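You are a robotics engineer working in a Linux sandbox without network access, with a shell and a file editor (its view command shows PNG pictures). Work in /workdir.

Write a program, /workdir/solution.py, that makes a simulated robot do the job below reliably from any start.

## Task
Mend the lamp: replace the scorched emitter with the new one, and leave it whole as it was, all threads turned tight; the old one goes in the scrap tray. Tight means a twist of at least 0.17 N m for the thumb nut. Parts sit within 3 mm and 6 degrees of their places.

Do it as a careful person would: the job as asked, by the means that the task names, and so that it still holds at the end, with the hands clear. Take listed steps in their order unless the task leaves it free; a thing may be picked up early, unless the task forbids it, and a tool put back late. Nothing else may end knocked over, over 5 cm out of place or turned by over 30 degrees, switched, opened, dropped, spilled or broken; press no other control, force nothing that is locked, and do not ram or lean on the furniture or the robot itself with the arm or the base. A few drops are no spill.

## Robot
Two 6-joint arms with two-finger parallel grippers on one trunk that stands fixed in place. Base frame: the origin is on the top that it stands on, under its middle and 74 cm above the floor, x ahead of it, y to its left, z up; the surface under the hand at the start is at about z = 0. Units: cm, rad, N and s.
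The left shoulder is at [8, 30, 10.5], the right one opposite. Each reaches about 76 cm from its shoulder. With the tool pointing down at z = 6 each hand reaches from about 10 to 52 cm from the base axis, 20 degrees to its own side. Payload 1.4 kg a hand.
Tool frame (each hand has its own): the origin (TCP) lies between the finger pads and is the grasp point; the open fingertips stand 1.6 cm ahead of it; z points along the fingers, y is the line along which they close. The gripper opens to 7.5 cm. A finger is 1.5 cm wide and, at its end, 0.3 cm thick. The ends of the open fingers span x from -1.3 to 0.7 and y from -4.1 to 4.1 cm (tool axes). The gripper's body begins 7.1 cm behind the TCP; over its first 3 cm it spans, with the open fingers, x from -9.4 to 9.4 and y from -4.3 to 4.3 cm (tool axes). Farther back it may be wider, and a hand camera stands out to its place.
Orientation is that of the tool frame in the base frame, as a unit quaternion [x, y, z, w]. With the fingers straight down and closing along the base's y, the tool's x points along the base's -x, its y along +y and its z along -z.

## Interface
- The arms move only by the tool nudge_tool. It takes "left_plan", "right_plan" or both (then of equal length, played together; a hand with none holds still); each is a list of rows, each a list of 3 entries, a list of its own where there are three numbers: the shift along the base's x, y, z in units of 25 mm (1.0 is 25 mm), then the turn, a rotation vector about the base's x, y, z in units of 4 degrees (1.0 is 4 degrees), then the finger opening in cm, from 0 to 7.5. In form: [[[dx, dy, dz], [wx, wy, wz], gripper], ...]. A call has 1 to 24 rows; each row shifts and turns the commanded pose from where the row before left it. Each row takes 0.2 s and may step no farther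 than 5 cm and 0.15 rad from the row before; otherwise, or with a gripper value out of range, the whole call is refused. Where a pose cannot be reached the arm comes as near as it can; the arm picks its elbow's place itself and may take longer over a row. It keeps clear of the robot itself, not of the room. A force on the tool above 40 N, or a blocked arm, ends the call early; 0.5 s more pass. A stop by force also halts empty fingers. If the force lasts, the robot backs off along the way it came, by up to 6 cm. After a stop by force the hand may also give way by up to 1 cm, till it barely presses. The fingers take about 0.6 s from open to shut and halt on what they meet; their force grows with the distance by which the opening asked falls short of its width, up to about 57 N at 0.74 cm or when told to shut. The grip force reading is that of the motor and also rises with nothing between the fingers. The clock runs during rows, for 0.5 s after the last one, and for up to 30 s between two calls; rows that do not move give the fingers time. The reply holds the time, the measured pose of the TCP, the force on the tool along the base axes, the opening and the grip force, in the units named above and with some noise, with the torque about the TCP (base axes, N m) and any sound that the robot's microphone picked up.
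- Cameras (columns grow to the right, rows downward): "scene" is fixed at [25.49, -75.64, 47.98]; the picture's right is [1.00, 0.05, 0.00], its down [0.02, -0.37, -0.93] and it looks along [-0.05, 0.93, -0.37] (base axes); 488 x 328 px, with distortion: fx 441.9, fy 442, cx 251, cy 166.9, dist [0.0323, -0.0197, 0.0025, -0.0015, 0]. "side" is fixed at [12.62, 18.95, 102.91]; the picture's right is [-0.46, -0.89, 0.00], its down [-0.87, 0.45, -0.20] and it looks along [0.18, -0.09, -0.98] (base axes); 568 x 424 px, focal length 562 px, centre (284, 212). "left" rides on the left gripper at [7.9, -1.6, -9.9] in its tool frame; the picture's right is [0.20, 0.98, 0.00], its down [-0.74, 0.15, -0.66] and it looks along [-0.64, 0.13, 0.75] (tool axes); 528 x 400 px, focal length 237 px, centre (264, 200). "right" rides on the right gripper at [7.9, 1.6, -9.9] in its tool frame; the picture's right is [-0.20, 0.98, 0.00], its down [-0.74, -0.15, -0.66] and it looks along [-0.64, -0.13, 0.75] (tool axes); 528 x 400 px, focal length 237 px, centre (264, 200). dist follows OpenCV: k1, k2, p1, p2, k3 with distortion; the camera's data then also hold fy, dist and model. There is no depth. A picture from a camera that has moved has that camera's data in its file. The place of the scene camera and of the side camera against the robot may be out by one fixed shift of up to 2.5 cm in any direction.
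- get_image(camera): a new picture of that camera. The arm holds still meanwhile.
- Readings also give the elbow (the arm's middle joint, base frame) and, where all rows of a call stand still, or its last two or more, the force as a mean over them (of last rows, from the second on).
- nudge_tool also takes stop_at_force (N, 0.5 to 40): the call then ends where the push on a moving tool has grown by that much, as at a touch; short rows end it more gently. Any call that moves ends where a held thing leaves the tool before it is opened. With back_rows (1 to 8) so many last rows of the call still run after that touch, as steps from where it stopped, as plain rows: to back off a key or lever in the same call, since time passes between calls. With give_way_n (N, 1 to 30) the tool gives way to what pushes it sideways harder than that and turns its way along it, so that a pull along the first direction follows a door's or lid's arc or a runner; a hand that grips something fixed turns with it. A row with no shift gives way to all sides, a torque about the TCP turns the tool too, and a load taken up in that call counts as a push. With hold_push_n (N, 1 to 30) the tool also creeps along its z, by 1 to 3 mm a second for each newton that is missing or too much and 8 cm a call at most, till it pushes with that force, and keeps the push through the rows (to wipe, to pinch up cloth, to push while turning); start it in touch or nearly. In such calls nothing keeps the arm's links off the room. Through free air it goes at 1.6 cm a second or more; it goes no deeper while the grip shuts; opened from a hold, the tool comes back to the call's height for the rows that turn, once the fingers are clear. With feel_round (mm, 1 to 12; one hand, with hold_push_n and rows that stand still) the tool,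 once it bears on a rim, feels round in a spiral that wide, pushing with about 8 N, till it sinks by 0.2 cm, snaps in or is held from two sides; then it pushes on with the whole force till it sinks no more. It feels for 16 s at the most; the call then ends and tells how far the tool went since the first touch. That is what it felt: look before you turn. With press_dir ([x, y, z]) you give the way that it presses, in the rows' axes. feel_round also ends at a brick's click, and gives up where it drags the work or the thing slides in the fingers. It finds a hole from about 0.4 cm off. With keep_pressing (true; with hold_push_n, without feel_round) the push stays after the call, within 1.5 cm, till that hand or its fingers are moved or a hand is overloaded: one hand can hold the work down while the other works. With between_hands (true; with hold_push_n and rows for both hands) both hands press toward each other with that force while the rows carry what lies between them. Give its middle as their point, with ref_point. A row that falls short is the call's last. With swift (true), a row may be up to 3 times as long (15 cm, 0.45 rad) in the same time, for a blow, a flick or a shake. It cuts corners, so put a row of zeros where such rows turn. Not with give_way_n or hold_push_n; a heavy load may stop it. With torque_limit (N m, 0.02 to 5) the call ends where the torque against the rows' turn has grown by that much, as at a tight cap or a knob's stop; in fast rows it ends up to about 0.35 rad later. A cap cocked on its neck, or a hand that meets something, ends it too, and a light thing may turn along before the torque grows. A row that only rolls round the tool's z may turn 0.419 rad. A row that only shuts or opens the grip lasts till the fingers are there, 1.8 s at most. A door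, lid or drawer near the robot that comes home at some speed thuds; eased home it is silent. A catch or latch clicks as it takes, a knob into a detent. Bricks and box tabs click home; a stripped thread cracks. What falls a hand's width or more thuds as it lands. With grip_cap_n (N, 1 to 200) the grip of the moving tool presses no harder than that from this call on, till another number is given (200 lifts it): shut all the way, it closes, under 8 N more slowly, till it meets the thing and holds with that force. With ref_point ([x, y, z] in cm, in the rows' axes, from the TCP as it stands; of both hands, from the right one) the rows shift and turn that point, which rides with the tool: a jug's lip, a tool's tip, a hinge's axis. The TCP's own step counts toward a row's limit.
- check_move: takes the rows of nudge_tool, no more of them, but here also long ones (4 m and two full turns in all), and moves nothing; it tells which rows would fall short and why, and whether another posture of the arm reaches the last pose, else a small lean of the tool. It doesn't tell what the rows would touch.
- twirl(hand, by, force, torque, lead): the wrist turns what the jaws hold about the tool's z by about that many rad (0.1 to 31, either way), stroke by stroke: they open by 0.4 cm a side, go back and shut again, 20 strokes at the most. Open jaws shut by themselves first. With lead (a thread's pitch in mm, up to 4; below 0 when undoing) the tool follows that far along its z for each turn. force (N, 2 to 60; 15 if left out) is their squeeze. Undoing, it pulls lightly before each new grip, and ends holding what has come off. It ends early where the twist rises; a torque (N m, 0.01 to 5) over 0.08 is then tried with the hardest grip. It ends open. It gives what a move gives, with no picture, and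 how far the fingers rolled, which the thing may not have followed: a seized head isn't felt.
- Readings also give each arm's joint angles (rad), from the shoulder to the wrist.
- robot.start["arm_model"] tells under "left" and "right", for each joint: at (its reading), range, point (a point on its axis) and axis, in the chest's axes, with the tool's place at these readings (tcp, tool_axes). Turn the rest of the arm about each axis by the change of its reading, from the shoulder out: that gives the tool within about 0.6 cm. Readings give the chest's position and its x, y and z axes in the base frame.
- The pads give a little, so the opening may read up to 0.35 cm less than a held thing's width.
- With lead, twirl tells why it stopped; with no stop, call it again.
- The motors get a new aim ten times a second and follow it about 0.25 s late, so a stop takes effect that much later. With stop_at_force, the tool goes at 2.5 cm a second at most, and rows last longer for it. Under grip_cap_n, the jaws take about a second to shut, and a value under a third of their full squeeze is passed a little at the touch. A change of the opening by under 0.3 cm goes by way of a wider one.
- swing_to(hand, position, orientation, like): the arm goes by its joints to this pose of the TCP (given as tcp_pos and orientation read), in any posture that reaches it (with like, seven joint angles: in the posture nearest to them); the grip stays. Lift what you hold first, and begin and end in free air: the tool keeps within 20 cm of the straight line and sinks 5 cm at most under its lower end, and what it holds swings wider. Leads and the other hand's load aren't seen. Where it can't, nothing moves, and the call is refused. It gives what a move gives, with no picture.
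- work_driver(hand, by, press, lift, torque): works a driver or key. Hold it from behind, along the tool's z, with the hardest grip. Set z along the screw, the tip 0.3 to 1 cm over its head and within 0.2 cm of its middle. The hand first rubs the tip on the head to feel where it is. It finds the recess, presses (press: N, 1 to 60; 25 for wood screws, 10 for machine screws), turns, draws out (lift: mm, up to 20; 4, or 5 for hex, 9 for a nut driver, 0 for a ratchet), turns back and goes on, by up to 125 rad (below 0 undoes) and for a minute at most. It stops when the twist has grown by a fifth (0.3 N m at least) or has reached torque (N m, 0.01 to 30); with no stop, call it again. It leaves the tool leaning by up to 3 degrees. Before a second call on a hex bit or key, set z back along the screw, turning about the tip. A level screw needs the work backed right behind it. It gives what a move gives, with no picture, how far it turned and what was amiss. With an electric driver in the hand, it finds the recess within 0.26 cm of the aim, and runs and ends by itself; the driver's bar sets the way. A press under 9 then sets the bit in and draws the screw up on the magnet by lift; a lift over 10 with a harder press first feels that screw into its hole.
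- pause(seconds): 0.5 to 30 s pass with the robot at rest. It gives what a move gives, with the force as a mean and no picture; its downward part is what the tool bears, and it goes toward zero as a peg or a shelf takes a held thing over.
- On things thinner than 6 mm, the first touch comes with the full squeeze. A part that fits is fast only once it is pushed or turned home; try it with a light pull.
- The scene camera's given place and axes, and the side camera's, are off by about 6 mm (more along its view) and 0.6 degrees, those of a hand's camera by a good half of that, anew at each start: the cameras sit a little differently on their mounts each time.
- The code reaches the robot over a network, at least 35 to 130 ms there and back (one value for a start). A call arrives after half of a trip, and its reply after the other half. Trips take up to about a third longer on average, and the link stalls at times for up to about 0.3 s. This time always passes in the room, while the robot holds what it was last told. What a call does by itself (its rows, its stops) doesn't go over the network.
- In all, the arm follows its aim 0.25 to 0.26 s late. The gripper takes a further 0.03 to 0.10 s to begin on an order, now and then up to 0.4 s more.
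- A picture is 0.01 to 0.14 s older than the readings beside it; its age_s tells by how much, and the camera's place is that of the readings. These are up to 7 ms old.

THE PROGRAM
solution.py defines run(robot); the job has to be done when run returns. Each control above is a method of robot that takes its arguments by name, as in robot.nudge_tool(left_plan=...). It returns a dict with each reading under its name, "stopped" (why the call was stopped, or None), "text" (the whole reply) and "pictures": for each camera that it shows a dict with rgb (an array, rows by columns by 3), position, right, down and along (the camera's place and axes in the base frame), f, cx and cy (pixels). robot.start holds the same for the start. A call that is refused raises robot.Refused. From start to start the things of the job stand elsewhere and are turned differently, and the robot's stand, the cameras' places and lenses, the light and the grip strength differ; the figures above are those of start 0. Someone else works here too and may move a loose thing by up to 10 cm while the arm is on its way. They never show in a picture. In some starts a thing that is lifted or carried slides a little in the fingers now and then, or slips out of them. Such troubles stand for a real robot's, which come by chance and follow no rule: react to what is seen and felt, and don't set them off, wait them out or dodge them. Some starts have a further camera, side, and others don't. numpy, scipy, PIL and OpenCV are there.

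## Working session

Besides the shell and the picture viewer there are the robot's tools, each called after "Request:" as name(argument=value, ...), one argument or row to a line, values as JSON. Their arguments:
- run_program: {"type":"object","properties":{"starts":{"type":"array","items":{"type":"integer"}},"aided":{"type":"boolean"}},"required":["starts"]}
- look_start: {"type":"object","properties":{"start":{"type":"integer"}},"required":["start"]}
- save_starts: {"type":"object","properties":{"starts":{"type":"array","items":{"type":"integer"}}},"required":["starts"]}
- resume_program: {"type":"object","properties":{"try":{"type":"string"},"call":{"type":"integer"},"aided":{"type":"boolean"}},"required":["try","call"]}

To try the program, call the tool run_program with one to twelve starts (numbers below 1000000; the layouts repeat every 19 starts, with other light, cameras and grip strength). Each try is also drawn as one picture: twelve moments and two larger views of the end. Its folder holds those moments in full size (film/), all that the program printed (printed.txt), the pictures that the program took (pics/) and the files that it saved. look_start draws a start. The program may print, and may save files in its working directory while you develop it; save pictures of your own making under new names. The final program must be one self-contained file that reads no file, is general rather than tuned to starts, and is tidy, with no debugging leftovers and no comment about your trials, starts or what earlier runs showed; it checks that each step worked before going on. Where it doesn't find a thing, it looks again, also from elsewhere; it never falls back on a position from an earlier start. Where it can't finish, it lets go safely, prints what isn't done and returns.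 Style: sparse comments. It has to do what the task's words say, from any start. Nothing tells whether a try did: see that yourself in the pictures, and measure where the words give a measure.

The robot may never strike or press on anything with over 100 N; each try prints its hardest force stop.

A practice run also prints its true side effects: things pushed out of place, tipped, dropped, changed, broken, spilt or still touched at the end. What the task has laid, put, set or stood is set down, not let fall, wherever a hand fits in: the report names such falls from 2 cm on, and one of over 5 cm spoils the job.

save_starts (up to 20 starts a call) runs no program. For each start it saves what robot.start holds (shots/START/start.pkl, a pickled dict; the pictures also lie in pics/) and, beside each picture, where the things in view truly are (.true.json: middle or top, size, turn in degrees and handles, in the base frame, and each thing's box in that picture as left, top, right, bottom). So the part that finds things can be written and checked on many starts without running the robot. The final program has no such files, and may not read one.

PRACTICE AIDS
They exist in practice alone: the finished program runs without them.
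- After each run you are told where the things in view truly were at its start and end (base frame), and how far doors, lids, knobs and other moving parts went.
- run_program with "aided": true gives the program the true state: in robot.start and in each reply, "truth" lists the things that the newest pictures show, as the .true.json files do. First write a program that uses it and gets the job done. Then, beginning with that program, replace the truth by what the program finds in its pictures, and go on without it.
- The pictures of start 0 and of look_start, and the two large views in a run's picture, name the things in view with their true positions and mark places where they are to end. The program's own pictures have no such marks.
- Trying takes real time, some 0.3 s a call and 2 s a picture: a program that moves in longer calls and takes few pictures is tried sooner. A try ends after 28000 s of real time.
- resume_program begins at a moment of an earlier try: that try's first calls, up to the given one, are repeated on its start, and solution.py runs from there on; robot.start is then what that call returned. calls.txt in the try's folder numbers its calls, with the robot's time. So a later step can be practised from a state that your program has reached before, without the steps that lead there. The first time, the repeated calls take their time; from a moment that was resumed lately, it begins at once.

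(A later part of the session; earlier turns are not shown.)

```bash
cd /workdir && cat src/c_models.py src/c_view.py src/d_arm.py
```

```text
# ---------------------------------------------------------------- shapes of the gripper

FINGER_FRONT = ((0.63, 0.281, 1.45), (0.64, 0.752, -1.2), (0.665, 0.929, -1.7), (0.665, 1.603, -3.3), (0.673, 2.225, -4.8))
FINGER_BACK = ((-0.764, 0.017, 1.202), (-1.864, 0.026, -0.023), (-3.464, 0.135, -1.823), (-5.064, 0.239, -3.61))
# Cuts through a finger: z, x from, x to, y from, y to.
FINGER_CUTS = ((1.6, -0.45, 0.62, 0.0, 0.27), (-1.3, -3.0, 0.68, 0.08, 0.78), (-4.0, -5.5, 0.75, 0.2, 1.9),
               (-5.2, -10.0, 0.8, 0.25, 2.4), (-7.1, -10.0, 0.85, 0.3, 2.7))
TIP = 1.6


def finger_edges(gap, side):
    model = Model()
    for s in (-1, 1):
        def at(x, y, z):
            return x, s * (y + gap / 2), z
        for a, b, n in zip(FINGER_FRONT, FINGER_FRONT[1:], (20, 4, 14, 14)):
            model.line(at(*a), at(*b), n)
        if gap / 2 + 1.65 * s * side > 1:
            for a, b in zip(FINGER_BACK, FINGER_BACK[1:]):
                model.line(at(*a), at(*b), 10)
        model.line(at(0.56, 0.08, 1.57), at(0.56, 0.2, 1.57), 3, 3.0)
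        model.line(at(0.56, -0.022, 1.0), at(0.87, 0.277, -5.6), 20, 0.3)
    model.line((0.612, side * (gap / 2 - 3.1), -6.382), (0.612, side * (gap / 2 - 1.8), -6.382), 12)
    return model.line((0.649, -side * (gap / 2 + 0.8), -6.19), (0.649, -side * (gap / 2 + 2.3), -6.19), 12)


def finger_hulls(gap):
    cuts = [corners((x0, y0 + gap / 2, z), (x1, y1 + gap / 2, z))[::2] for z, x0, x1, y0, y1 in FINGER_CUTS]
    return [np.vstack(pair) * (1, s, 1) for s in (-1, 1) for pair in zip(cuts, cuts[1:])]


PALM, WRIST = corners((-10, -4.4, -11), (0.9, 4.4, -6.3)), corners((-13, -3.5, -19), (9.6, 3.5, -9.8))
FINGER_SKIN = np.vstack([np.vstack([hull, Solid(hull).skin(0.7 - 0.15 * hull[0, 2])]) for hull in finger_hulls(0.01)])
HAND_SKIN = np.vstack([PALM, WRIST, Solid(PALM).skin(1.8), Solid(WRIST).skin(2.4)])


def gripper_points(gap):
    return np.vstack([FINGER_SKIN + gap / 2 * np.sign(FINGER_SKIN) * Y, HAND_SKIN])


def mask_gripper(picture, tool, gap):
    for hull in finger_hulls(gap) + [PALM]:
        outline = cv2.convexHull(picture.project(apply(tool, hull)).round().astype(np.int32))
        cv2.fillConvexPoly(picture.blind, outline, 1)
    picture.blind = cv2.dilate(picture.blind, cv2.getStructuringElement(cv2.MORPH_ELLIPSE, (5, 5)))


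def find_mount(shots, told, side):
    """The tool's pose in the hand camera's frame, from the fingers' outlines at known openings."""
    sights = [(picture, finger_edges(gap, side), ()) for picture, gap in shots]
    tries = told @ np.array([pose(d) for d in itertools.product(np.arange(-1.2, 1.21, 0.15), repeat=3)])
    scores = sum(picture.scores(model.edges[::2], tries) for picture, model, _ in sights)
    about_lens = np.eye(6)
    about_lens[:3, 3:] = -np.cross(inv(told)[:3, 3], np.eye(3)).T
    stiffness = about_lens.T @ springs(0.1, 0.002) @ about_lens
    return max((refine(sights, tries[i], told, stiffness) for i in np.argsort(-scores)[:3]), key=lambda fit: fit.support)


# ---------------------------------------------------------------- shapes of the lamp

STUD_Y, STUD_TOP, PIN_TOP = 3.4, 7.9, 5.6
SINK_TOP, FRAME_FOOT, NUT_FOOT = 5.0, 6.2, 7.2


def body_model():
    model = Model().rectangle(3.97, 7.47, 0.75, 24, 36).block(3.97, 7.47, 0, 0.75)
    for x, y in itertools.product((-3.01, 3.01), (-6.61, 6.61)):
        model.circle(x, y, 1.04, 0.437, 10).circle(x, y, 1.04, 0.145, 6)
    model.rectangle(2.8, 4.79, 4.99, 16, 24).uprights(2.8, 4.79, 0.75, 4.99, 8).block(2.8, 4.79, 0.75, 4.99)
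    for s in (-1, 1):
        model.line((-2.8, s * 4.79, 0.75), (2.8, s * 4.79, 0.75), 16).line((-2.83, s * 3.11, 4.06), (-2.83, s * 3.11, 4.96), 3)
        model.rod((0, s * STUD_Y, SINK_TOP), (0, s * STUD_Y, 7.75), 0.294, 12).circle(0, s * STUD_Y, 7.88, 0.211, 12)
    return model.line((-2.83, -3.11, 4.06), (-2.83, 3.11, 4.06), 14).rod((0, -4.79, 2.5), (0, -6.5, 2.5), 0.58, 6)


def emitter_model():
    model = Model().rectangle(1.8, 2.0, 1.2, 14, 14).rectangle(1.8, 2.0, 0.01, 14, 14).block(1.8, 2.0, 0.01, 1.2)
    model.uprights(1.8, 2.0, 0, 1.2, 4).rectangle(1.212, 1.212, 1.247, 10, 10)
    for x, y in itertools.product(0.562 * np.arange(-1.5, 2), repeat=2):
        model.circle(x, y, 1.25, 0.209, 8, 0.3)
    return model.circle(-1.305, 1.5, 1.2, 0.242, 14).circle(1.305, -1.5, 1.2, 0.242, 14)


def frame_model():
    model = Model().rectangle(2.19, 4.595, 1.0, 16, 30).rectangle(2.19, 4.595, 0.02, 16, 30).block(2.19, 4.595, 0.02, 1.0)
    model.uprights(2.19, 4.595, 0, 1.0, 3).circle(0, 0, 1.0, 1.54, 36)
    return model.circle(0, STUD_Y, 1.0, 0.385, 14).circle(0, -STUD_Y, 1.0, 0.385, 14)


def nut_model():
    model = Model().circle(0, 0, 1.505, 1.181, 36).circle(0, 0, 0.557, 1.259, 36).circle(0, 0, 1.5, 0.313, 16)
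    model.circle(0, 0, 0, 0.6, 24).circle(0, 0, 0, 0.313, 16).rod((0, 0, 0), (0, 0, 0.557), 0.6, 2)
    return model.rod((0, 0, 0.557), (0, 0, 1.43), 1.25, 4)


def tray_model():
    model = Model().rectangle(4.95, 6.47, 2.86, 24, 30).rectangle(4.81, 6.23, 0.0, 24, 30).block(4.8, 6.22, 0, 0.4)
    for axis, s in itertools.product((0, 1), (-1, 1)):
        wall = np.vstack([corners((-4.81, -6.23, 0), (4.81, 6.23, 0)), corners((-4.95, -6.47, 2.86), (4.95, 6.47, 2.86))])
        wall[wall[:, axis] * s < 0, axis] = s * (4.6, 6.1)[axis]
        model.solids.append(Solid(wall))
    return model


def on_chip(x, y, z):
    return (z > 1.19) & (abs(x) < 1.21) & (abs(y) < 1.21)


BODY = body_model().painted(lambda x, y, z: OPAQUE)
NEW_EMITTER = emitter_model().painted(lambda x, y, z: np.where(on_chip(x, y, z), PALE, WARM))
OLD_EMITTER = emitter_model().painted(lambda x, y, z: np.where(on_chip(x, y, z), DARK, WARM))
FRAME = frame_model().painted(lambda x, y, z: np.where(np.hypot(x, y) < 1.6, CLEAR, GREY))
NUT = nut_model().painted(lambda x, y, z: np.where(np.hypot(x, y) < 0.35, CLEAR, WARM))
TRAY = tray_model().painted(lambda x, y, z: RED)
LAMP = BODY.plus(FRAME, flat(0, 0, FRAME_FOOT)).plus(NUT, flat(0, STUD_Y, NUT_FOOT)).plus(NUT, flat(0, -STUD_Y, NUT_FOOT))


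# ---------------------------------------------------------------- finding things in a hand camera's picture

def colour_masks(rgb):
    r, g, b = np.log(cv2.GaussianBlur(rgb, (0, 0), 1.0) + 6).transpose(2, 0, 1)
    u, v, light = r - g, b - g, np.exp(g)
    teal = (u < -0.2) & (abs(v) < 0.3) & (light > 45)
    table_u, table_v = (np.median(np.r_[c[teal], usual]) for c, usual in ((u, -0.45), (v, 0.0)))
    table = (u < min(-0.17, table_u / 2)) & (abs(v - table_v) < 0.17) & (light > 40)
    red = (u > 0.45) & (v > -0.35 * u)
    warm = (u - v > 0.3) & (v < -0.15) & (u > -0.2) & ~red
    grey = ~table & ~red & ~warm & (light > 45)
    return np.array([table, ~table, red, warm, grey, grey & (light > 90), ~table & ~red & (light < 110)])


class View(Picture):
    """A hand camera's picture, taken at the joint readings q. world is the base's pose in the camera's frame."""

    def __init__(self, data, mount, gap, q, tool):
        super().__init__(data)
        self.q, self.world = q, mount @ inv(tool)
        mask_gripper(self, mount, gap)
        self.blind[[0, -1]] = self.blind[:, [0, -1]] = 1
        self.colours = colour_masks(self.rgb) & (self.blind == 0)
        for gradient in self.rough:
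            gradient[self.blind > 0] = 0

    def likeness(self, model, T, others=()):
        """The share of the model's open specks that have their colour, and the share of its near side that is open."""
        specks = model.specks[~model.hides(inv(T)[:3, 3], model.specks[:, :3])]
        points = apply(T, specks[:, :3])
        keep = self.open_to_view(points, others)
        return self.colours[(specks[keep, 3].astype(int),) + self.pixels(points[keep])].sum() / max(keep.sum(), 1), keep.mean()

    def rate(self, model, places, edges=True):
        ratings = []
        for part in np.array_split(places, 1 + len(places) // 2000):
            rows, specks = model.shown(part)
            at = self.pixels(specks[..., :3] @ part[:, :3, :3].transpose(0, 2, 1) + part[:, None, :3, 3])
            rating = self.colours[(specks[..., 3].astype(int),) + at].mean(axis=1) + 0.6 * self.blind[at].mean(axis=1)
            ratings.append(rating + self.scores(rows, part) if edges else rating)
        return np.concatenate(ratings)

    def climb(self, model, middles, free, count=192):
        """From many guesses at the pose of the model's middle in the base frame to its few best poses in the camera's."""
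        def placed(guesses):
            return (self.world @ guesses @ pose(-model.middle)).astype(np.float32)
        middles = middles[np.argsort(-self.rate(model, placed(middles), edges=False))[:40 * count]]
        # Neighbours of a better guess come later, so that several places stay in the running.
        crowd, ranks = {}, []
        for i, cell in enumerate(np.c_[middles[:, :3, 3] / model.radius, middles[:, 2, 2]].round()):
            crowd[tuple(cell)] = crowd.get(tuple(cell), 0) + 1
            ranks.append((i + 50) * crowd[tuple(cell)])
        middles = middles[np.argsort(ranks)[:count]]
        spread = np.r_[[0.25 + 0.05 * model.radius] * 3, [0.16] * 3] * free
        for _ in range(8):
            n = len(middles)
            nudges = RANDOM.normal(size=(n, 8 + 12 * count // n, 6)) * spread
            nudges[:, 0] = 0
            turns = Rotation.from_rotvec(nudges[..., 3:].reshape(-1, 3)).as_matrix().reshape(n, -1, 3, 3)
            young = poses(middles[:, None, :3, 3] + nudges[..., :3], turns @ middles[:, None, :3, :3])
            ratings = self.rate(model, placed(young)).reshape(n, -1)
            middles = young.reshape(n, -1, 4, 4)[np.arange(n), ratings.argmax(axis=1)]
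            middles, spread = middles[np.argsort(-ratings.max(axis=1))[:max(8, int(0.6 * n))]], 0.75 * spread
        return [pose(T[:3, 3], Rotation.from_matrix(T[:3, :3]).as_matrix()) for T in placed(middles)]


def lying(model, ground, ups, turns=24):
    """Poses of the model's middle for all these points of the ground, upward axes and turns."""
    guesses = []
    for up in ups:
        tipped = Rotation.align_vectors([Z, X], [up, np.roll(up, 1)])[0].as_matrix()
        turned = np.array([rot(2 * np.pi * k / turns * Z) @ tipped for k in range(turns)])
        guesses.append(poses(ground[:, None] + ((model.middle - model.outline) @ up).max() * Z, turned))
    return np.concatenate(guesses)


# ---------------------------------------------------------------- one arm

JOINTS = [0, 1, 3, 4, 5, 6]
DOWN = pose(R=np.diag([-1.0, 1.0, -1.0]))
# A joint rests under a command of SAG from its angle, and trails a moving command by DRAG.
SAG = np.array([0, -0.004, -0.002, -0.001, 0, 0])
DRAG = np.array([0.008, 0.019, 0.015, 0.015, 0.013, 0.012])
# A command held for one row moves a joint by KICK_GAIN times what it has beyond KICK.
KICK = np.array([0.014, 0.032, 0.026, 0.022, 0.020, 0.019])
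KICK_GAIN = np.array([0.3, 0.65, 0.7, 0.38, 0.38, 0.42])


class Trouble(Exception):
    pass


def downward(p, heading, lean=0.0):
    """The fingers point down, the camera looks toward the heading; lean swings the fingertips that way."""
    return flat(*p, heading) @ pose(R=rot(-lean * Y)) @ DOWN


def heading_of(T):
    return np.arctan2(-T[0, 1], T[1, 1])


class Arm:
    """Joint-wise control through the tool's rows, so that each joint's friction can be allowed for."""

    def __init__(self, robot, name):
        self.robot, self.name = robot, name
        self.side = 1 if name == 'left' else -1
        model, chest = robot.start['arm_model'][name], np.array(robot.start['chest position'])
        self.zero, self.limits = np.array(model['at'])[JOINTS], np.array(model['range'])[JOINTS]
        self.points, self.axes = np.array(model['point'])[JOINTS] + chest, unit(np.array(model['axis'])[JOINTS])
        self.home = pose(model['tcp'] + chest, Rotation.from_matrix(np.array(model['tool_axes']).T).as_matrix())
        self.foot = self.points[0, :2]
        self.bias = np.zeros(6)
        self.kick = {1: KICK.copy(), -1: KICK.copy()}
        self.read(robot.start)
        self.sent, self.opening = self.forward(self.q), min(self.gap, 7.5)
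        self.mount = inv(Picture(robot.start['pictures'][name]).told) @ self.sent

    def read(self, reply):
        self.reply = reply
        self.q = np.array(reply[self.name + '_joint angles'])[JOINTS]
        self.gap = reply[self.name + '_finger_gap']
        return reply

    def chain(self, q):
        R, t, axes, points = np.eye(3), np.zeros(3), np.empty((6, 3)), np.empty((6, 3))
        for i in range(6):
            axes[i], points[i] = R @ self.axes[i], R @ self.points[i] + t
            R = R @ rot(self.axes[i] * (q[i] - self.zero[i]))
            t = points[i] - R @ self.points[i]
        return pose(t, R) @ self.home, axes, points

    def forward(self, q):
        return self.chain(q)[0]

    def jacobian(self, q, point=(0, 0, 0)):
        T, axes, points = self.chain(q)
        return T, np.vstack([np.cross(axes, apply(T, point) - points).T, axes.T])

    def tool(self):
        return self.forward(self.q + self.bias)

    def bearing(self, p):
        return np.arctan2(p[1] - self.foot[1], p[0] - self.foot[0])

    def solve(self, T, seed=None):
        """The joint readings at which the tool truly has this pose, or None."""
        if seed is None:
            bearing = self.bearing(apply(T, apply(inv(self.home), self.points[5])))
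            q = self.zero.copy()
            q[0] = bearing * np.sign(self.axes[0, 2])
            q[5] = wrap(heading_of(T) - bearing) * np.sign(self.axes[5, 2])
        else:
            q = seed + self.bias
        for _ in range(20):
            now, J = self.jacobian(q)
            miss = np.r_[T[:3, 3] - now[:3, 3], cv2.Rodrigues(T[:3, :3] @ now[:3, :3].T)[0].ravel()]
            if abs(miss).max() < 1e-4:
                return q - self.bias
            change = np.linalg.solve(J.T @ J + 1e-9 * np.eye(6), J.T @ miss)
            q = q + change / max(1, abs(change).max() / 0.4)
        return None

    def room(self, q):
        """How far the joints are from their ends and the elbow from straight."""
        if q is None:
            return -1.0
        return min((q - self.limits[:, 0]).min(), (self.limits[:, 1] - q).min(), (q[2] - 0.3) / 2)

    def send(self, commands, opening=None, **options):
        """Plays joint commands, one a row, after the fingers have gone to the opening."""
        rows, stride = [], 3 if options.get('swift') else 1
        if opening is not None:
            self.opening = float(opening)
            rows.append([[0, 0, 0], [0, 0, 0], self.opening])
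        for q in commands:
            T = self.forward(np.clip(q + SAG, self.limits[:, 0] + 0.02, self.limits[:, 1] - 0.02))
            shift, turn = T[:3, 3] - self.sent[:3, 3], rotvec(T[:3, :3] @ self.sent[:3, :3].T)
            n = 1 + int(max(norm(shift) / 4.9, norm(turn) / 0.148) / stride)
            rows += [[(shift / 2.5 / n).tolist(), (turn / DEG / 4 / n).tolist(), float(self.opening)]] * n
            self.sent = T
        for i in range(0, len(rows), 24):
            reply = self.read(self.robot.nudge_tool(**{self.name + '_plan': rows[i:i + 24]}, **options))
            if reply['stopped']:
                self.relax()
                return reply
        return reply

    def relax(self):
        """Puts the command where the arm stands."""
        self.sent = self.forward(self.q + SAG)
        self.read(self.robot.swing_to(hand=self.name, position=self.sent[:3, 3].tolist(), like=np.insert(self.q, 2, 0).tolist(),
                                      orientation=Rotation.from_matrix(self.sent[:3, :3]).as_quat().tolist()))

    def fingers(self, opening, **options):
        return self.send([], opening, **options)

    def follow(self, path, rest=2, **options):
        commands, lead = [], np.zeros(6)
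        for before, q in zip([self.q] + path, path):
            lead = np.clip(lead + (q - before) / 0.005, -1, 1)
            commands.append(q + DRAG * lead)
        return self.send(commands + commands[-1:] * rest, **options)

    def between(self, A, B, pace=3.0):
        """Poses from A to B, round the arm's foot."""
        def spread(T):
            bearing, heading = self.bearing(T[:3, 3]), heading_of(T)
            lean = rotvec(rot(-heading * Z) @ (T @ DOWN)[:3, :3])
            return np.r_[bearing, norm(T[:2, 3] - self.foot), T[2, 3], bearing + wrap(heading - bearing), lean]
        a, b = spread(A), spread(B)
        n = 1 + int(max(norm(B[:3, 3] - A[:3, 3]) / pace, norm(b[3:] - a[3:]) / 0.13))
        return [flat(*(self.foot + v[1] * toward(v[0])), v[2], v[3]) @ pose(R=rot(v[4:])) @ DOWN
                for v in np.linspace(a, b, n + 1)[1:]]

    def move(self, *stops, pace=3.0, **options):
        path, q = [], self.q
        for A, B in zip((self.tool(),) + stops, stops):
            for T in self.between(A, B, pace):
                q = self.solve(T, q)
                if q is None:
                    raise Trouble('a pose is out of reach')
                path.append(q)
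        return self.follow(path, **options)

    def hop(self, change):
        """Moves each joint by a small angle: far ones by a held command, near ones by a short kick."""
        start, way = self.q, np.sign(change)
        far = abs(change) > np.array([0.007, 0.014, 0.014, 0.012, 0.012, 0.012])
        held = np.where(far, change + way * (DRAG + 0.002), 0)
        kick = np.where(far, held, way * np.where(way > 0, self.kick[1], self.kick[-1]) + change / KICK_GAIN)
        self.send([start + held] * (3 if far.any() else 1) + [start + kick, start + change])
        short = (start + change - self.q) * way / KICK_GAIN
        for i in np.flatnonzero((way != 0) & ~far):
            table = self.kick[int(way[i])]
            table[i] = np.clip(table[i] + 0.3 * np.clip(short[i], -0.012, 0.012), 0.55 * KICK[i], 1.8 * KICK[i])

    def correct(self, T, point=(0, 0, 0), height=0.15, lean=0.9 * DEG):
        """One hop toward T. The wrist, which takes finer steps, alone places the point if height and lean allow."""
        now, J = self.jacobian(self.q + self.bias, point)
        miss = np.r_[apply(T, point) - apply(now, point), rotvec(T[:3, :3] @ now[:3, :3].T)]
        change = np.r_[0, 0, 0, np.linalg.solve(J[[0, 1, 5], 3:], miss[[0, 1, 5]])]
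        left = miss - J @ change
        if abs(left[2]) > height or norm(left[3:5]) > lean:
            change = np.linalg.solve(J, miss)
        self.hop(np.where(abs(change) > (0.0015, 0.002, 0.002, 0.0008, 0.001, 0.003), change, 0))
```

```bash
cd /workdir && cat src/e_bench.py src/f_hand.py
```

```text
# ---------------------------------------------------------------- what is known of the bench

MAP_CORNER, MAP_SHAPE = np.array([-15, -90]), (100, 180)
CELLS = grid(*(MAP_CORNER[i] + np.arange(MAP_SHAPE[i]) for i in (0, 1)))
TRUNK_RADIUS, REACH = 6.0, 64.0
LEVEL, LOOSE = np.array([1, 1, 0.3, 0, 0, 1]), np.ones(6)


class Thing:
    def __init__(self, name, model, ups=(Z,)):
        self.name, self.model, self.ups = name, model, ups
        self.pose = self.grip = None
        self.lost = True
        self.mirages = []

    def middle(self):
        return apply(self.pose, self.model.middle)

    def span(self):
        heights = apply(self.pose, self.model.outline)[:, 2]
        return heights.min(), heights.max()


def level_springs(T, shift=0.5):
    to_base = np.kron(np.eye(2), T[:3, :3])
    return to_base.T @ springs((shift, shift, 0.08), (0.004, 0.004, 0.2)) @ to_base


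class Bench:
    """The things of the job, and a map of where the table is bare."""

    def __init__(self):
        self.lamp, self.tray, self.frame = Thing('lamp', BODY), Thing('scrap tray', TRAY), Thing('window frame', FRAME, (Z, X))
        self.old = Thing('scorched emitter', OLD_EMITTER, (Z, -Z, X, Y))
        self.new = Thing('new emitter', NEW_EMITTER, (Z, -Z, X, Y))
        self.nuts = [Thing('thumb nut', NUT, (Z, -Z, X)) for _ in range(2)]
        self.things = [self.lamp, self.tray, self.frame, self.old, self.new] + self.nuts
        self.seen, self.bare = np.zeros(MAP_SHAPE, bool), np.zeros(MAP_SHAPE, bool)
        self.chart()

    def known(self, *but):
        return [thing for thing in self.things if not thing.lost and thing not in but]

    def others(self, view, *but):
        return [(thing.model, view.world @ thing.pose) for thing in self.known(*but)]

    def chart(self, *views):
        """Whatever is neither bare table nor a known thing is taken to stand the taller the wider it is."""
        for view in views:
            points = apply(view.world, CELLS)
            inside = (points[:, 2] > 1) & (abs(view.project(points) - view.centre) < view.size / 2 - 3).all(axis=1)
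            table = cv2.erode(view.colours[TABLE].astype(np.uint8), np.ones((3, 3), np.uint8))
            self.seen |= inside.reshape(MAP_SHAPE)
            self.bare |= (inside & (table[view.pixels(points)] > 0) & (norm(points) < 65)).reshape(MAP_SHAPE)
        explained = self.bare.ravel().copy()
        for thing in self.known():
            explained |= self.distance(CELLS + thing.span()[0] * Z, [thing]) < 2.5
        self.depth = cv2.distanceTransform((~explained).reshape(MAP_SHAPE).astype(np.uint8), cv2.DIST_L2, 5).clip(0, 50)
        self.heights = np.where(self.depth > 0, 4 + 2 * (self.depth - 1) * self.seen, 0)
        self.heights[norm(CELLS).reshape(MAP_SHAPE) < TRUNK_RADIUS] = 100

    @staticmethod
    def cells(points):
        return tuple(np.clip(points[:, :2] - MAP_CORNER + 0.5, 0, np.array(MAP_SHAPE) - 1).astype(int).T)

    @staticmethod
    def distance(points, things):
        least = np.full(len(points), 99.0)
        for thing in things:
            local = apply(inv(thing.pose), points)
            near = norm(local - thing.model.middle) < thing.model.radius + 10
            for solid in thing.model.solids:
                least[near] = np.minimum(least[near], solid.distance(local[near]))
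        return least

    def clearance(self, points, *but):
        return np.minimum(points[:, 2] - self.heights[self.cells(points)], self.distance(points, self.known(*but)))

    def ground(self, points, *but):
        """The height of the level face under each point."""
        height = np.zeros(len(points))
        for thing in self.known(*but):
            for solid in thing.model.solids:
                top = apply(thing.pose, solid.points)[:, 2].max()
                over = solid.distance(apply(inv(thing.pose), points * (1, 1, 0) + (top - 0.2) * Z)) < 0
                height = np.where(over & (points[:, 2] > top), np.maximum(height, top), height)
        return height

    def resting(self, thing, T):
        """The pose near T in which the thing lies flat on what is under it, if there is one."""
        model = thing.model
        if model is NUT and abs(T[2, 2]) < 0.9:
            T = T @ flat(0, 0, 0, np.arctan2(T[2, 1], T[2, 0]))
        up = max(np.vstack([T[:3, :3].T, -T[:3, :3].T]), key=lambda axis: axis[2])
        middle = apply(T, model.middle)
        T = pose(middle, rot(swing(up, Z)) @ T[:3, :3]) @ pose(-model.middle)
        drop = apply(T, model.outline)[:, 2].min() - self.ground(middle[None], thing)[0]
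        return raised(T, -drop) if angle_between(up, Z) < 0.02 + 0.2 / model.radius and -1.5 < drop < 0.45 else None

    def judge(self, thing, view, fit, others):
        """The fit's score if edges and colours both bear it out."""
        likeness, shown = view.likeness(thing.model, fit.T, others)
        good = fit.support > 0.36 and likeness > 0.55 and fit.support + likeness > 1.12 and shown > 0.35
        LOG('judge', thing.name, good, round(fit.support, 2), round(likeness, 2), round(shown, 2), round(fit.score), (inv(view.world) @ fit.T)[:3, 3], round(tilt_of(inv(view.world) @ fit.T) / DEG))
        return fit.score + 60 * likeness if good else None

    def adopt(self, thing, view, fits):
        """Takes the best of these fits for the thing's pose and returns it."""
        others = self.others(view, thing)
        judged = [(self.judge(thing, view, fit, others), fit) for fit in fits]
        for score, fit in sorted((pair for pair in judged if pair[0] is not None), key=lambda pair: -pair[0]):
            T = inv(view.world) @ fit.T
            rest = self.resting(thing, T)
            if rest is not None:
                fit = view.refine(thing.model, view.world @ pose(apply(T, thing.model.middle) - apply(rest, thing.model.middle)) @ rest,
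                                  view.world @ rest, level_springs(rest), others)
                T = inv(view.world) @ fit.T
                rest = self.resting(thing, T)
            middle = apply(T, thing.model.middle)
            doubted = fit.support < 0.6 and any(norm(middle - place) < 1.5 for place in thing.mirages)
            if not doubted and self.distance(middle[None], self.known(thing, self.lamp))[0] > 0 and middle[2] > -1:
                thing.pose, thing.lost = T if rest is None else rest, False
                return fit
        return None

    def track(self, thing, view, twins=False):
        """Finds the thing near its last pose; with twins also in the poses that have much the same outline."""
        model, others = thing.model, self.others(view, thing)
        fits = [view.locate(model, view.world @ thing.pose, springs(0.3, 0.05), others, 20)]
        if twins and model is not FRAME:
            waist = model.solids[-1].points.mean(axis=0)
            for turn in ([np.pi * X] if model is NUT else [np.pi / 2 * Z, np.pi * X, np.pi * unit(X + Y)]):
                T = fits[0].T @ pose(waist, rot(turn)) @ pose(-waist)
                fits.append(view.refine(model, T, T, springs(0.3, 0.05), others))
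        return self.adopt(thing, view, fits)

    def spot(self, thing, view, askew=False):
        """Searches the whole picture for the thing lying flat, or askew near other things."""
        model, others = thing.model, self.others(view, thing)
        spacing = 0.3 + 0.1 * model.radius
        ground = grid(np.arange(0, 65, spacing), np.arange(-70, 70, spacing))
        ground = ground[self.depth[self.cells(ground)] < model.radius + 1.5]
        if askew:
            ground = ground[self.distance(ground, self.known(thing)) < model.radius]
        ground[:, 2] = self.ground(ground + 20 * Z, thing)
        colour = view.colours[np.bincount(model.specks[:, 3].astype(int)).argmax()]
        apart = cv2.distanceTransform((~colour).astype(np.uint8), cv2.DIST_L2, 3)

        def plausible(middles):
            points = apply(view.world, middles)
            near = apart[view.pixels(points)] * points[:, 2] < 0.6 * model.radius * view.f
            near[near] = view.open_to_view(points[near], others)
            return near
        if askew:
            middles = ground[RANDOM.integers(len(ground), size=300000)] + RANDOM.uniform(0.3, 1 + model.radius, (300000, 1)) * Z
            middles = middles[plausible(middles)]
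            middles = np.repeat(middles, 1 + min(20, 100000 // (1 + len(middles))), axis=0)
            guesses = poses(middles, Rotation.random(len(middles) + 1, RANDOM).as_matrix()[1:])
        else:
            guesses = lying(model, ground[plausible(ground + 2 * model.middle)], thing.ups)
        if not len(guesses):
            return None
        places = view.climb(model, guesses, LOOSE if askew else LEVEL, 400 if askew else 200)
        return self.adopt(thing, view, [view.refine(model, T, T, springs(0.3, 0.1) if askew else
                                                    level_springs(inv(view.world) @ T), others) for T in places])


# ---------------------------------------------------------------- a hand that sees

class Hand(Arm):
    """The joint readings are off by a bias, which pictures of things of known pose reveal."""

    def __init__(self, robot, name, bench):
        super().__init__(robot, name)
        self.bench, self.held = bench, None
        self.told_mount, self.finger_shots = self.mount, []
        self.usual_bias = np.zeros(6)
        self.study_fingers(robot.start['pictures'][name])

    def study_fingers(self, data):
        self.finger_shots.append((Picture(data), self.gap))
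        self.mount = find_mount(self.finger_shots, self.told_mount, self.side).T

    def send(self, commands, opening=None, **options):
        reply = super().send(commands, opening, **options)
        if self.held:
            part, part.pose = self.held, self.tool() @ inv(self.held.grip)
            if self.gap < self.opening + 0.2 or 'left the tool' in (reply['stopped'] or ''):
                self.held, part.lost = None, True
                raise Trouble(f'the {part.name} slipped out')
        if reply['stopped']:
            raise Trouble(reply['stopped'])
        return reply

    def look(self, study=False):
        data = self.robot.get_image(camera=self.name)['pictures'][self.name]
        if study:
            self.study_fingers(data)
        self.bias = self.usual_bias
        view = View(data, self.mount, self.gap, self.q, self.tool())
        if self.held:
            self.check_grip(view)
        return view

    def check_grip(self, view):
        """Measures where the held part sits in the fingers."""
        part, prior = self.held, self.mount @ inv(self.held.grip)
        others = self.bench.others(view, part)
        fit = view.locate(part.model, prior, springs(0.3, 0.04), others)
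        if fit.support < 0.55 or self.bench.judge(part, view, fit, others) is None:
            slides = RANDOM.normal(size=(4000, 6)) * (0.6, 0.1, 0.6, 0.04, 0.4, 0.04)
            middle = inv(part.grip) @ pose(part.model.middle)
            guesses = self.tool() @ poses(middle[:3, 3] + slides[:, :3], Rotation.from_rotvec(slides[:, 3:]).as_matrix() @ middle[:3, :3])
            fits = [view.refine(part.model, T, T, springs(0.3, 0.04), others) for T in view.climb(part.model, guesses, LOOSE / 2)]
            fit = max([fit] + fits, key=lambda one: one.score + 60 * view.likeness(part.model, one.T, others)[0])
        part.grip = inv(fit.T) @ self.mount
        part.pose = self.tool() @ inv(part.grip)

    def anchor(self, view, T, fit):
        """Takes the bias under which the fitted thing has the pose T."""
        q = self.solve(T @ inv(fit.T) @ self.mount, self.q)
        if q is not None:
            self.bias = self.bias + q - self.q
        view.world = self.mount @ inv(self.tool())
        if self.held:
            self.held.pose = self.tool() @ inv(self.held.grip)

    def look_at_lamp(self, view=None):
        bench, view = self.bench, view or self.look()
        fit = view.locate(BODY, view.world @ bench.lamp.pose, springs(0.3, 0.02), bench.others(view, bench.lamp))
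        LOG('lamp', round(fit.support, 2), round(fit.count), twist_of(inv(view.world @ bench.lamp.pose) @ fit.T) / (1, 1, 1, DEG, DEG, DEG))
        if fit.support < 0.4:
            raise Trouble('the lamp is out of sight')
        self.anchor(view, bench.lamp.pose, fit)
        return view

    def calibrate(self, sightings, lamp):
        """Fits the bias and the lamp's pose to (joint readings, fit of the lamp) pairs."""
        floor = np.linalg.inv(springs(0.04, 0.003))
        weights = [np.linalg.cholesky(np.linalg.inv(4 * fit.cov + floor)).T for _, fit in sightings]

        def misses(x):
            return np.concatenate([x[:6] / 0.05, x[8:9] / 0.2] + [
                weight @ twist_of(inv(fit.T) @ self.mount @ inv(self.forward(q + x[:6])) @ flat(*x[6:]))
                for (q, fit), weight in zip(sightings, weights)])
        x = least_squares(misses, np.r_[self.usual_bias, lamp[:2, 3], 0, yaw_of(lamp)], loss='soft_l1', x_scale='jac').x
        self.bias = self.usual_bias = x[:6]
        LOG('calibrate', x[:6] / DEG, x[6:], abs(misses(x)[7:]).reshape(-1, 6).max(axis=1))
        return flat(x[6], x[7], 0, x[9])

    def post(self, inward, radius, height, lean=0.0):
        bearing = -self.side * inward
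        return downward((*(self.foot + radius * toward(bearing)), height), bearing, lean)

    def facing(self, place, turn, back, height, lean=0.0):
        heading = self.bearing(place) + turn
        return downward((*(place[:2] - back * toward(heading)), height), heading, lean)

    def reaches(self, *places):
        return all(self.room(self.solve(T)) > 0.06 for T in places)

    def slack(self, T, opening, *but):
        """By how much the gripper clears everything, less an allowance that grows from the fingertips back."""
        points = gripper_points(opening)
        return (self.bench.clearance(apply(T, points), *but) - np.minimum(0.12 + 0.1 * (TIP - points[:, 2]), 0.6)).min()

    def route(self, stops, opening):
        """Poses through the stops, each raised as far as it takes to pass over things, or None."""
        points = gripper_points(max(opening, self.gap))
        if self.held:
            points = np.vstack([points, apply(inv(self.held.grip), np.vstack([self.held.model.outline, self.held.model.specks[::3, :3]]))])
        line = stops[:1] + [T for A, B in zip(stops, stops[1:]) for T in self.between(A, B, 2.5)]
        heights = []
        for T in line:
            lifts = (lift for lift in np.arange(0, 16, 0.4) if self.bench.clearance(apply(raised(T, lift), points), self.held).min() > 1.6)
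            heights.append(T[2, 3] + next(lifts, 99))
        path = [raised(T, max(heights[max(i - 1, 0):i + 2]) - T[2, 3]) for i, T in enumerate(line)]
        return path if all(self.room(self.solve(T)) > 0 for T in path[1:]) else None

    def travel(self, goal, opening=None):
        start = self.tool()
        near = [self.post(-self.side * self.bearing(T[:3, 3]), 22, 12) for T in (start, goal)]
        for stops in ([start, goal], [start, near[1], goal], [start, *near, goal]):
            path = self.route(stops, opening or 0)
            if path:
                return self.move(*path, goal, opening=opening)
        raise Trouble('there is no clear way')

    def park(self):
        self.move(self.post(-0.45, 22, 15))
```

```bash
cd /workdir && cat src/g_job.py
```

```text
# ---------------------------------------------------------------- looking about

def find_lamp(view, foot):
    ground = grid(np.arange(5.0, 60), np.arange(-60.0, 60))
    ground = ground[(norm(ground[:, :2] - foot) < 52) & view.open_to_view(apply(view.world, ground + SINK_TOP * Z))]
    places = view.climb(LAMP, lying(LAMP, ground, [Z]), np.array([1, 1, 1, 0.3, 0.3, 1]))
    fit = max((view.refine(LAMP, T, T, springs(1, 0.1)) for T in places), key=lambda one: one.score)
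    return fit if fit.support > 0.45 and fit.count > 150 and view.likeness(LAMP, fit.T)[0] > 0.7 else None


def choose_hand(hands):
    """The hand nearest to the lamp, with a view from it and the lamp's fit in that. The other hand is parked."""
    for hand in hands:
        hand.move(raised(hand.tool(), 2), hand.post(0, 26, 15), hand.post(-0.45, 22, 15))
    for inward, hand in itertools.product((0.55, 0.85, 0.2, -0.2), hands):
        hand.move(hand.post(inward, 24, 19, 0.35))
        view = hand.look()
        fit = find_lamp(view, hand.foot)
        if fit and (inv(view.world) @ fit.T)[1, 3] * hand.side > -2:
            return hand, view, fit
        hand.park()
    raise Trouble('the lamp was not found')


class Worker:
    """Finds, picks up, sets down and fits loose parts."""

    def __init__(self, hand):
        self.hand, self.bench = hand, hand.bench

    def survey(self, view, fit):
        hand, bench = self.hand, self.bench
        views, sightings = [view], [(view.q, fit)]
        lamp = hand.calibrate(sightings, inv(view.world) @ fit.T)
        stations = ((0, 12, 15, 0), (-0.7, 10, 14, 0.3), (-1.6, 4, 14, 0), (0, 2, 13, 0), (1.6, 4, 14, 0), (0.7, 9, 13, 0))
        for i, station in enumerate(stations):
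            hand.move(hand.facing(lamp[:3, 3], *station), opening=3.0 if i < 2 else 7.5)
            views.append(hand.look(study=i < 2))
            fit = views[-1].locate(LAMP, views[-1].world @ lamp, springs(1, 0.05), reach=25)
            if fit.support > 0.45:
                sightings.append((hand.q, fit))
                lamp = hand.calibrate(sightings, lamp)
        if len(sightings) < 4:
            raise Trouble('the lamp could not be measured')
        for view in views:
            view.world = hand.mount @ inv(hand.forward(view.q + hand.bias))
        lamp = max((lamp, lamp @ flat(0, 0, 0, np.pi)), key=lambda T: sum(
            view.refine(LAMP, view.world @ T, view.world @ T, springs(0.3, 0.02)).score for view in views))
        places = [flat(0, 0), flat(0, 0, SINK_TOP), flat(0, 0, FRAME_FOOT), flat(0, STUD_Y, NUT_FOOT), flat(0, -STUD_Y, NUT_FOOT)]
        for thing, place in zip([bench.lamp, bench.old, bench.frame] + bench.nuts, places):
            thing.pose, thing.lost = lamp @ place, False
        for post in ((1.0, 22, 16), (0.6, 14, 14), (-0.1, 14, 14), (0.0, 24, 16)):
            hand.move(hand.post(*post))
            views.append(hand.look())
        bench.chart(*views)
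        for thing in (bench.tray, bench.new):
            if not any(bench.spot(thing, view) for view in views[::-1]):
                self.find(thing)
            bench.chart()

    def viewpoints(self, thing):
        hand = self.hand
        places = ([] if thing.pose is None else [thing.middle()]) + [self.bench.lamp.middle()]
        for place, (turn, back) in itertools.product(places, ((0, 5), (1.6, 2), (-1.6, 2))):
            yield hand.facing(place, turn, back, 14)
        for (radius, lean), inward in itertools.product(((22, 0), (34, 0.2), (13, 0)), (1.0, 0.5, 0.0, -0.5)):
            yield hand.post(inward, radius, 15, lean)

    def find(self, thing, view=None):
        hand, bench = self.hand, self.bench
        thing.lost = True
        for goal in [None] + list(self.viewpoints(thing)):
            if goal is not None:
                if not hand.route([hand.tool(), goal], 7.5):
                    continue
                hand.travel(goal, None if hand.held else 7.5)
            if goal is not None or view is None:
                view = hand.look()
            bench.chart(view)
            if bench.spot(thing, view) or (thing.grip is not None and bench.spot(thing, view, askew=True)):
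                LOG('FOUND', thing.name, thing.pose[:3, 3], round(yaw_of(thing.pose) / DEG), round(tilt_of(thing.pose) / DEG))
                return
        raise Trouble(f'the {thing.name} was not found')

    def sight(self, thing, twins=False):
        """Looks at a thing from close by. If it is not in its place, finds it and returns False."""
        view = self.hand.look()
        self.bench.chart(view)
        fit = self.bench.track(thing, view, twins)
        if fit:
            self.hand.anchor(view, thing.pose, fit)
        else:
            thing.mirages.append(thing.middle())
            self.find(thing, view)
        return fit is not None

    # ------------------------------------------------------------ picking up

    def grips(self, part):
        """(cost, tool pose, width) for the ways to grip the part as it lies."""
        T, body = part.pose, part.model.solids[-1].points
        waist, size, R = body.mean(axis=0), np.ptp(body, axis=0), part.pose[:3, :3]
        if part.model is NUT:
            closings = [(R @ rot(k * np.pi / 8 * Z) @ X, 2.4, 0) for k in range(16)]
        else:
            closings = [(s * R[:, i], size[i], cost) for i, cost in enumerate((0, 0.6, 0.3)) for s in (-1, 1)]
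        shifts = (0, -2.5, 2.5) if part.model is FRAME else (0,) if part.model is NUT else (0, -1, 1)
        for y, width, cost in closings:
            if abs(y[2]) > 0.75:
                continue
            down = unit(y * y[2] - Z)
            square = np.arctan2(np.cross(down, -R[:, 2]) @ y, -down @ R[:, 2])
            along = unit(np.cross(y, R[:, 2])) if abs(y @ R[:, 2]) < 0.5 else R[:, 1]
            for roll in np.r_[np.clip(square, -0.95, 0.95), np.arange(-0.9, 0.91, 0.06)]:
                z = rot(roll * y) @ down
                tool = pose(apply(T, waist), np.c_[np.cross(y, z), y, z]) @ pose((-0.1, 0, -1.1))
                sunk = tool[2, 3] + min(tool[2, :3] @ (x, 0, TIP) for x in FINGER_CUTS[0][1:3]) - apply(T, waist)[2] + waist[2]
                turn = abs(wrap(heading_of(tool) - self.hand.bearing(T[:3, 3])))
                habit = part.grip is not None and part.model is not NUT and y @ R @ part.grip[:3, 1] > 0.9
                for shift, rise in itertools.product(shifts, (0.22, 0.45, 0.8)):
                    yield (cost + angle_between(z, -R[:, 2]) + 0.4 * rise + 0.1 * abs(shift) + 0.02 * turn ** 2 - 0.1 * habit,
                           pose(shift * along + (rise - sunk) * Z) @ tool, width)

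    def above(self, part, T, height=1.0):
        """T drawn back between the fingers' faces till their tips are that high over the part."""
        y = T[:3, 1]
        way = unit(Z - y * y[2])
        return pose(way * (part.span()[1] + height - apply(T, TIP * Z)[2]) / way[2]) @ T

    def choose_grip(self, part):
        hand = self.hand
        for cost, T, width in sorted(self.grips(part), key=lambda grip: grip[0]):
            for opening in (width + 1.4, width + 0.7):
                if hand.slack(T, opening, part) < 0:
                    continue
                hover = self.above(part, T)
                way_in = [pose(p, T[:3, :3]) for p in np.linspace(T[:3, 3], hover[:3, 3], 4)[1:]] + [raised(hover, h) for h in (1.5, 3)]
                if all(hand.slack(S, opening, part) > 0 for S in way_in) and hand.reaches(T, way_in[-1]):
                    LOG('grip', part.name, round(cost, 2), round(opening - width, 1), T[:3, 3], round(heading_of(T), 2), round(np.pi - tilt_of(T), 2))
                    return inv(part.pose) @ T, width, opening
        raise Trouble(f'the {part.name} cannot be gripped where it lies')

    def pick(self, part):
        hand, planned = self.hand, None
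        if part.lost:
            self.find(part)
        for attempt in range(16):
            fresh = planned is None or norm(twist_of(inv(planned) @ part.pose) * (1, 1, 1, 6, 6, 6)) > 0.8
            if fresh:
                planned, (grip, width, opening) = part.pose, self.choose_grip(part)
            hover = self.above(part, part.pose @ grip)
            miss = twist_of(pose(-TIP * Z) @ inv(hand.tool()) @ hover @ pose(TIP * Z))
            if norm(miss[:3]) > 1.2 or norm(miss[3:]) > 0.15 or hand.opening != opening:
                hand.travel(hover, opening)
            elif norm(miss[:2]) > 0.15 + 0.02 * attempt or norm(miss[3:]) > 0.035 + 0.004 * attempt or attempt == 0:
                hand.correct(hover, TIP * Z, 0.3, 1.3 * DEG)
            else:
                hand.move(part.pose @ grip, pace=0.6)
                if self.close_on(part, grip, width):
                    return
                continue
            self.sight(part, twins=fresh)
        raise Trouble(f'the {part.name} could not be gripped')

    def close_on(self, part, grip, width):
        hand, expected = self.hand, part.middle()
        back = self.above(part, hand.tool(), 2)
        view = hand.look()
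        fit = self.bench.track(part, view)
        if fit and norm(part.middle() - expected) < 0.6:
            hand.anchor(view, part.pose, fit)
            LOG('at', twist_of(inv(part.pose @ grip) @ hand.tool()) / (1, 1, 1, DEG, DEG, DEG))
            if abs((part.pose @ grip)[2, 3] - hand.tool()[2, 3]) > 0.13:
                hand.correct(part.pose @ grip, TIP * Z, 0.1)
            hand.fingers(max(width - 0.9, 0))
            LOG('closed', hand.gap, width)
            if abs(hand.gap - width + 0.1) < 0.3:
                hand.held, part.grip, part.mirages = part, inv(part.pose) @ hand.tool(), []
                return True
            hand.fingers(width + 1.2)
        hand.move(back, pace=1)
        self.sight(part, twins=True)
        return False

    def lift(self, height):
        self.hand.move(raised(self.hand.tool(), height), pace=0.5)

    def back_off(self):
        """After a mishap: frees the fingers of anything that they are not meant to hold, and rises."""
        hand = self.hand
        if not hand.held and hand.gap > hand.opening + 0.2:
            hand.fingers(min(hand.gap + 1.2, 7.5))
        self.lift(np.clip(13 - hand.tool()[2, 3], 0, 3))

    def let_go(self):
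        hand, part = self.hand, self.hand.held
        hand.send([hand.q])
        hand.held = None
        opening = next((hand.gap + more for more in (1.3, 0.9) if hand.slack(raised(hand.tool(), 0.5), hand.gap + more, part) > 0), hand.gap + 0.6)
        hand.move(self.above(part, hand.tool(), 1.8), opening=opening, pace=0.8)

    def held_squarely(self):
        part = self.hand.held
        tips = apply(part.grip, TIP * Z)
        if part.model is NUT:
            return tilt_of(part.grip) > np.pi - 0.15 and norm(tips[:2]) < 0.55 and 0 < tips[2] < 1.1
        return tilt_of(part.grip) > np.pi - 0.25 and abs(part.grip[0, 1]) > 0.9 and tips[2] > 0

    # ------------------------------------------------------------ setting down

    def attitudes(self, any_side):
        """(cost, the tool's turn at heading zero) with which the held part comes to rest, the more upright the cheaper."""
        part = self.hand.held
        grip = part.grip
        if part.model is NUT:
            grip = flat(0, 0, 0, -np.arctan2(grip[1, 1], grip[0, 1])) @ grip
        for up, (lean, leeway) in itertools.product((Z, X, -X, Y, -Y, -Z), ((0, 0), (0, 0.09), (0, 0.18), (0, 0.3), (0, 0.45), (0.25, 0.3), (0.45, 0.5))):
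            R = downward((0, 0, 0), 0, lean)[:3, :3]
            turn = swing(R @ grip[:3, :3].T @ up, Z)
            if up[2] or leeway < 0.2:
                yield (0 if any_side else 20) * (1 - up[2]) + 6 * leeway + norm(turn), rot(unit(turn) * max(norm(turn) - leeway, 0)) @ R

    def over(self, spot, R):
        """The tool's pose with that turn at which the held part touches down, its middle over the spot."""
        part = self.hand.held
        T = pose(R=R) @ inv(part.grip)
        return pose(spot - np.r_[apply(T, part.model.middle)[:2], apply(T, part.model.outline)[:, 2].min()], R)

    def choose_landing(self, spots, costs, any_side):
        hand, bench, part = self.hand, self.bench, self.hand.held
        fingers, options = gripper_points(hand.gap + 1.4), []
        points = np.vstack([fingers, apply(inv(part.grip), part.model.outline)])
        for cost, R in self.attitudes(any_side):
            if (apply(self.over(np.zeros(3), R), fingers)[:, 2] + 0.1 > np.minimum(0.1 * (TIP - fingers[:, 2]), 0.6)).all():
                for i, turn in itertools.product(np.argsort(costs)[:80], np.linspace(-1.8, 1.8, 9)):
                    heading = hand.bearing(spots[i]) + turn
                    options.append((cost + costs[i] + 0.1 * turn ** 2 + 0.3 * abs(wrap(heading - heading_of(hand.tool()))), i, heading, R))
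        for _, i, heading, R in sorted(options, key=lambda option: option[0]):
            T = self.over(spots[i], rot(heading * Z) @ R)
            if bench.clearance(apply(raised(T, 1.0), points), part).min() > 0.85 and hand.reaches(raised(T, -1), raised(T, 5)):
                if hand.slack(raised(T, 0.3), hand.gap + 1.4, part) > 0:
                    return spots[i], T[:3, :3]
        raise Trouble(f'there is no room for the {part.name}')

    def touch_down(self, T):
        hand = self.hand
        for depth in (0.5, 1.0, 1.6):
            hand.move(raised(T, -depth), pace=0.5)
            LOG('down', round(hand.tool()[2, 3] - T[2, 3], 2), depth)
            if hand.tool()[2, 3] > T[2, 3] - depth + 0.25:
                break
        self.let_go()

    def set_aside(self):
        """Sets the held part down on a roomy spot of the table."""
        hand, bench, part = self.hand, self.bench, self.hand.held
        for _ in range(4):
            free = cv2.distanceTransform((bench.bare & (bench.heights == 0)).astype(np.uint8), cv2.DIST_L2, 5).ravel()
            room = np.minimum(free, bench.distance(CELLS + 0.5 * Z, bench.known(part))) - part.model.radius
            radius = norm(CELLS[:, :2] - hand.foot)
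            costs = 0.1 * norm(CELLS[:, :2] - part.middle()[:2]) + (abs(radius - 28) / 8) ** 2 + 0.8 * np.maximum(5 - room, 0)
            good = (room > 1.5) & (radius < 45)
            spot, R = self.choose_landing(CELLS[good], costs[good], False)
            LOG('aside', part.name, spot)
            hand.travel(raised(self.over(spot, R), 3))
            view = hand.look()
            around = CELLS[norm(CELLS - spot) < part.model.radius + 1]
            points = apply(view.world, around)
            taken = view.open_to_view(points, bench.others(view)) & ~view.colours[TABLE][view.pixels(points)]
            LOG('taken', taken.sum(), len(taken))
            if taken.sum() < 3 + 0.1 * len(around):
                self.touch_down(self.over(spot, R))
                self.sight(part, twins=True)
                return
            bench.bare[bench.cells(around[taken])] = False
            bench.chart()
        raise Trouble(f'there is no room for the {part.name}')

    def in_tray(self, part):
        return (abs(apply(inv(self.bench.tray.pose), part.middle())) < (4.5, 6.0, 2.9)).all()

    def discard(self, part):
        hand, tray = self.hand, self.bench.tray
        if not hand.held:
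            self.pick(part)
            self.lift(1.5)
        inside, landing = grid(np.linspace(-1.6, 1.6, 5), np.linspace(-3, 3, 7)) + 0.4 * Z, None
        for _ in range(8):
            if tray.lost:
                self.find(tray)
            if landing is None:
                spot, R = self.choose_landing(apply(tray.pose, inside), 0.3 * norm(inside), True)
                landing = apply(inv(tray.pose), spot)
            T, before = self.over(apply(tray.pose, landing), R), tray.pose
            hand.travel(raised(T, 4.2))
            if not self.sight(tray) or norm(twist_of(inv(before) @ tray.pose) * (1, 1, 1, 6, 6, 6)) > 1:
                landing = None
                continue
            T = self.over(apply(tray.pose, landing), R)
            hand.move(raised(T, 3), raised(T, 1.5), pace=0.8)
            self.touch_down(T)
            self.sight(part)
            if self.in_tray(part):
                return
            break
        raise Trouble(f'the {part.name} is not in the scrap tray')

    # ------------------------------------------------------------ fitting parts

    def take_squarely(self, part):
        """Picks the part up, by way of the table as often as it takes to turn it upright."""
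        for _ in range(5):
            if not self.hand.held:
                self.pick(part)
                self.lift(1.5)
            self.hand.look()
            LOG('held', apply(part.grip, TIP * Z), round(180 - tilt_of(part.grip) / DEG, 1))
            if self.held_squarely():
                return
            self.set_aside()
        raise Trouble(f'the {part.name} could not be gripped squarely')

    def miss(self, part, seat):
        """The held part's shift and turn from its seat, as a new picture shows them."""
        self.hand.look_at_lamp()
        if part.model is NUT:
            spin = flat(0, 0, 0, yaw_of(inv(seat) @ part.pose))
            part.grip, part.pose = spin @ part.grip, part.pose @ inv(spin)
        miss = twist_of(inv(seat) @ part.pose)
        LOG('miss', miss / (1, 1, 1, DEG, DEG, DEG))
        if not self.held_squarely() and miss[2] > 0.3:
            raise Trouble(f'the {part.name} slid in the fingers')
        return miss

    def thread(self, part, seat, tips):
        """Brings the held part's holes onto the pins or studs, which stand that high over the seat. Returns the seat as turned."""
        hand = self.hand
        turns = np.arange(0, 2 * np.pi, np.pi / 12 if part.model is NUT else np.pi)
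        wanted = STROKE if part.model is NUT else 0

        def cost(T):
            tool = T @ inv(part.grip)
            turn = abs(wrap(heading_of(tool) - hand.bearing(T[:3, 3]) - wanted))
            return turn + 10 * (not hand.reaches(tool, raised(tool, 3))) - (part.model is FRAME and np.allclose(T, seat))
        seat = min((seat @ flat(0, 0, 0, turn) for turn in turns), key=cost)
        hand.travel(raised(seat, STUD_TOP + 1.2 - seat[2, 3]) @ part.grip)
        miss = self.miss(part, seat)
        for _ in range(4):
            for height, slack in ((tips + 0.8, 0.3), (tips + 0.25, 0.04)):
                for attempt in range(14):
                    off = norm(miss[:2]) + 0.7 * part.model.radius * abs(miss[5])
                    if off < slack + 0.003 * attempt and abs(miss[2] - height) < max(slack, 0.12) and norm(miss[3:5]) < 2 * DEG:
                        break
                    goal = raised(seat, height) @ part.grip
                    if abs(miss[2] - height) > 1:
                        hand.move(goal, pace=0.7)
                    else:
                        hand.correct(goal, inv(part.grip)[:3, 3], 0.11, 1.5 * DEG)
                    miss = self.miss(part, seat)
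            # The shoulder alone lowers the hand with the least swerve.
            hand.hop(-0.55 / hand.jacobian(hand.q)[1][2, 1] * np.eye(6)[1])
            miss = self.miss(part, seat)
            if part.model is NUT:
                return seat
            if miss[2] < tips + 0.1 and norm(miss[:2]) < 0.25:
                hand.move(raised(hand.tool(), -miss[2] - 0.3), pace=0.4)
                miss = self.miss(part, seat)
                if miss[2] < 0.25:
                    return seat
            self.lift(tips + 0.8 - miss[2])
            miss = self.miss(part, seat)
        raise Trouble(f'the {part.name} does not go onto its seat')

    def seated(self, part, height):
        """Looks whether the part sits in the middle of the lamp at that height."""
        view = self.hand.look_at_lamp()
        others = self.bench.others(view, part)
        seat = self.bench.lamp.pose @ flat(0, 0, height)
        fit = view.locate(part.model, view.world @ seat, springs(0.3, 0.05), others)
        miss = twist_of(inv(view.world @ seat) @ fit.T)
        LOG('seated', part.name, miss / (1, 1, 1, DEG, DEG, DEG))
        part.lost = self.bench.judge(part, view, fit, others) is None or norm(miss[:3]) > 0.3 or norm(miss[3:]) > 5 * DEG
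        part.pose = seat @ flat(miss[0], miss[1], 0, miss[5])
        return not part.lost

    def fit(self, part, height, tips):
        self.take_squarely(part)
        self.thread(part, self.bench.lamp.pose @ flat(0, 0, height), tips - height)
        self.let_go()
        if not self.seated(part, height):
            raise Trouble(f'the {part.name} is not on its seat')

    def clear_away(self, part):
        """Gets the part off the lamp and onto the table."""
        if not self.hand.held:
            if part.lost:
                self.find(part)
            if part.span()[1] < 4.5:
                return
            self.pick(part)
            self.lift(2.5)
        self.set_aside()
```

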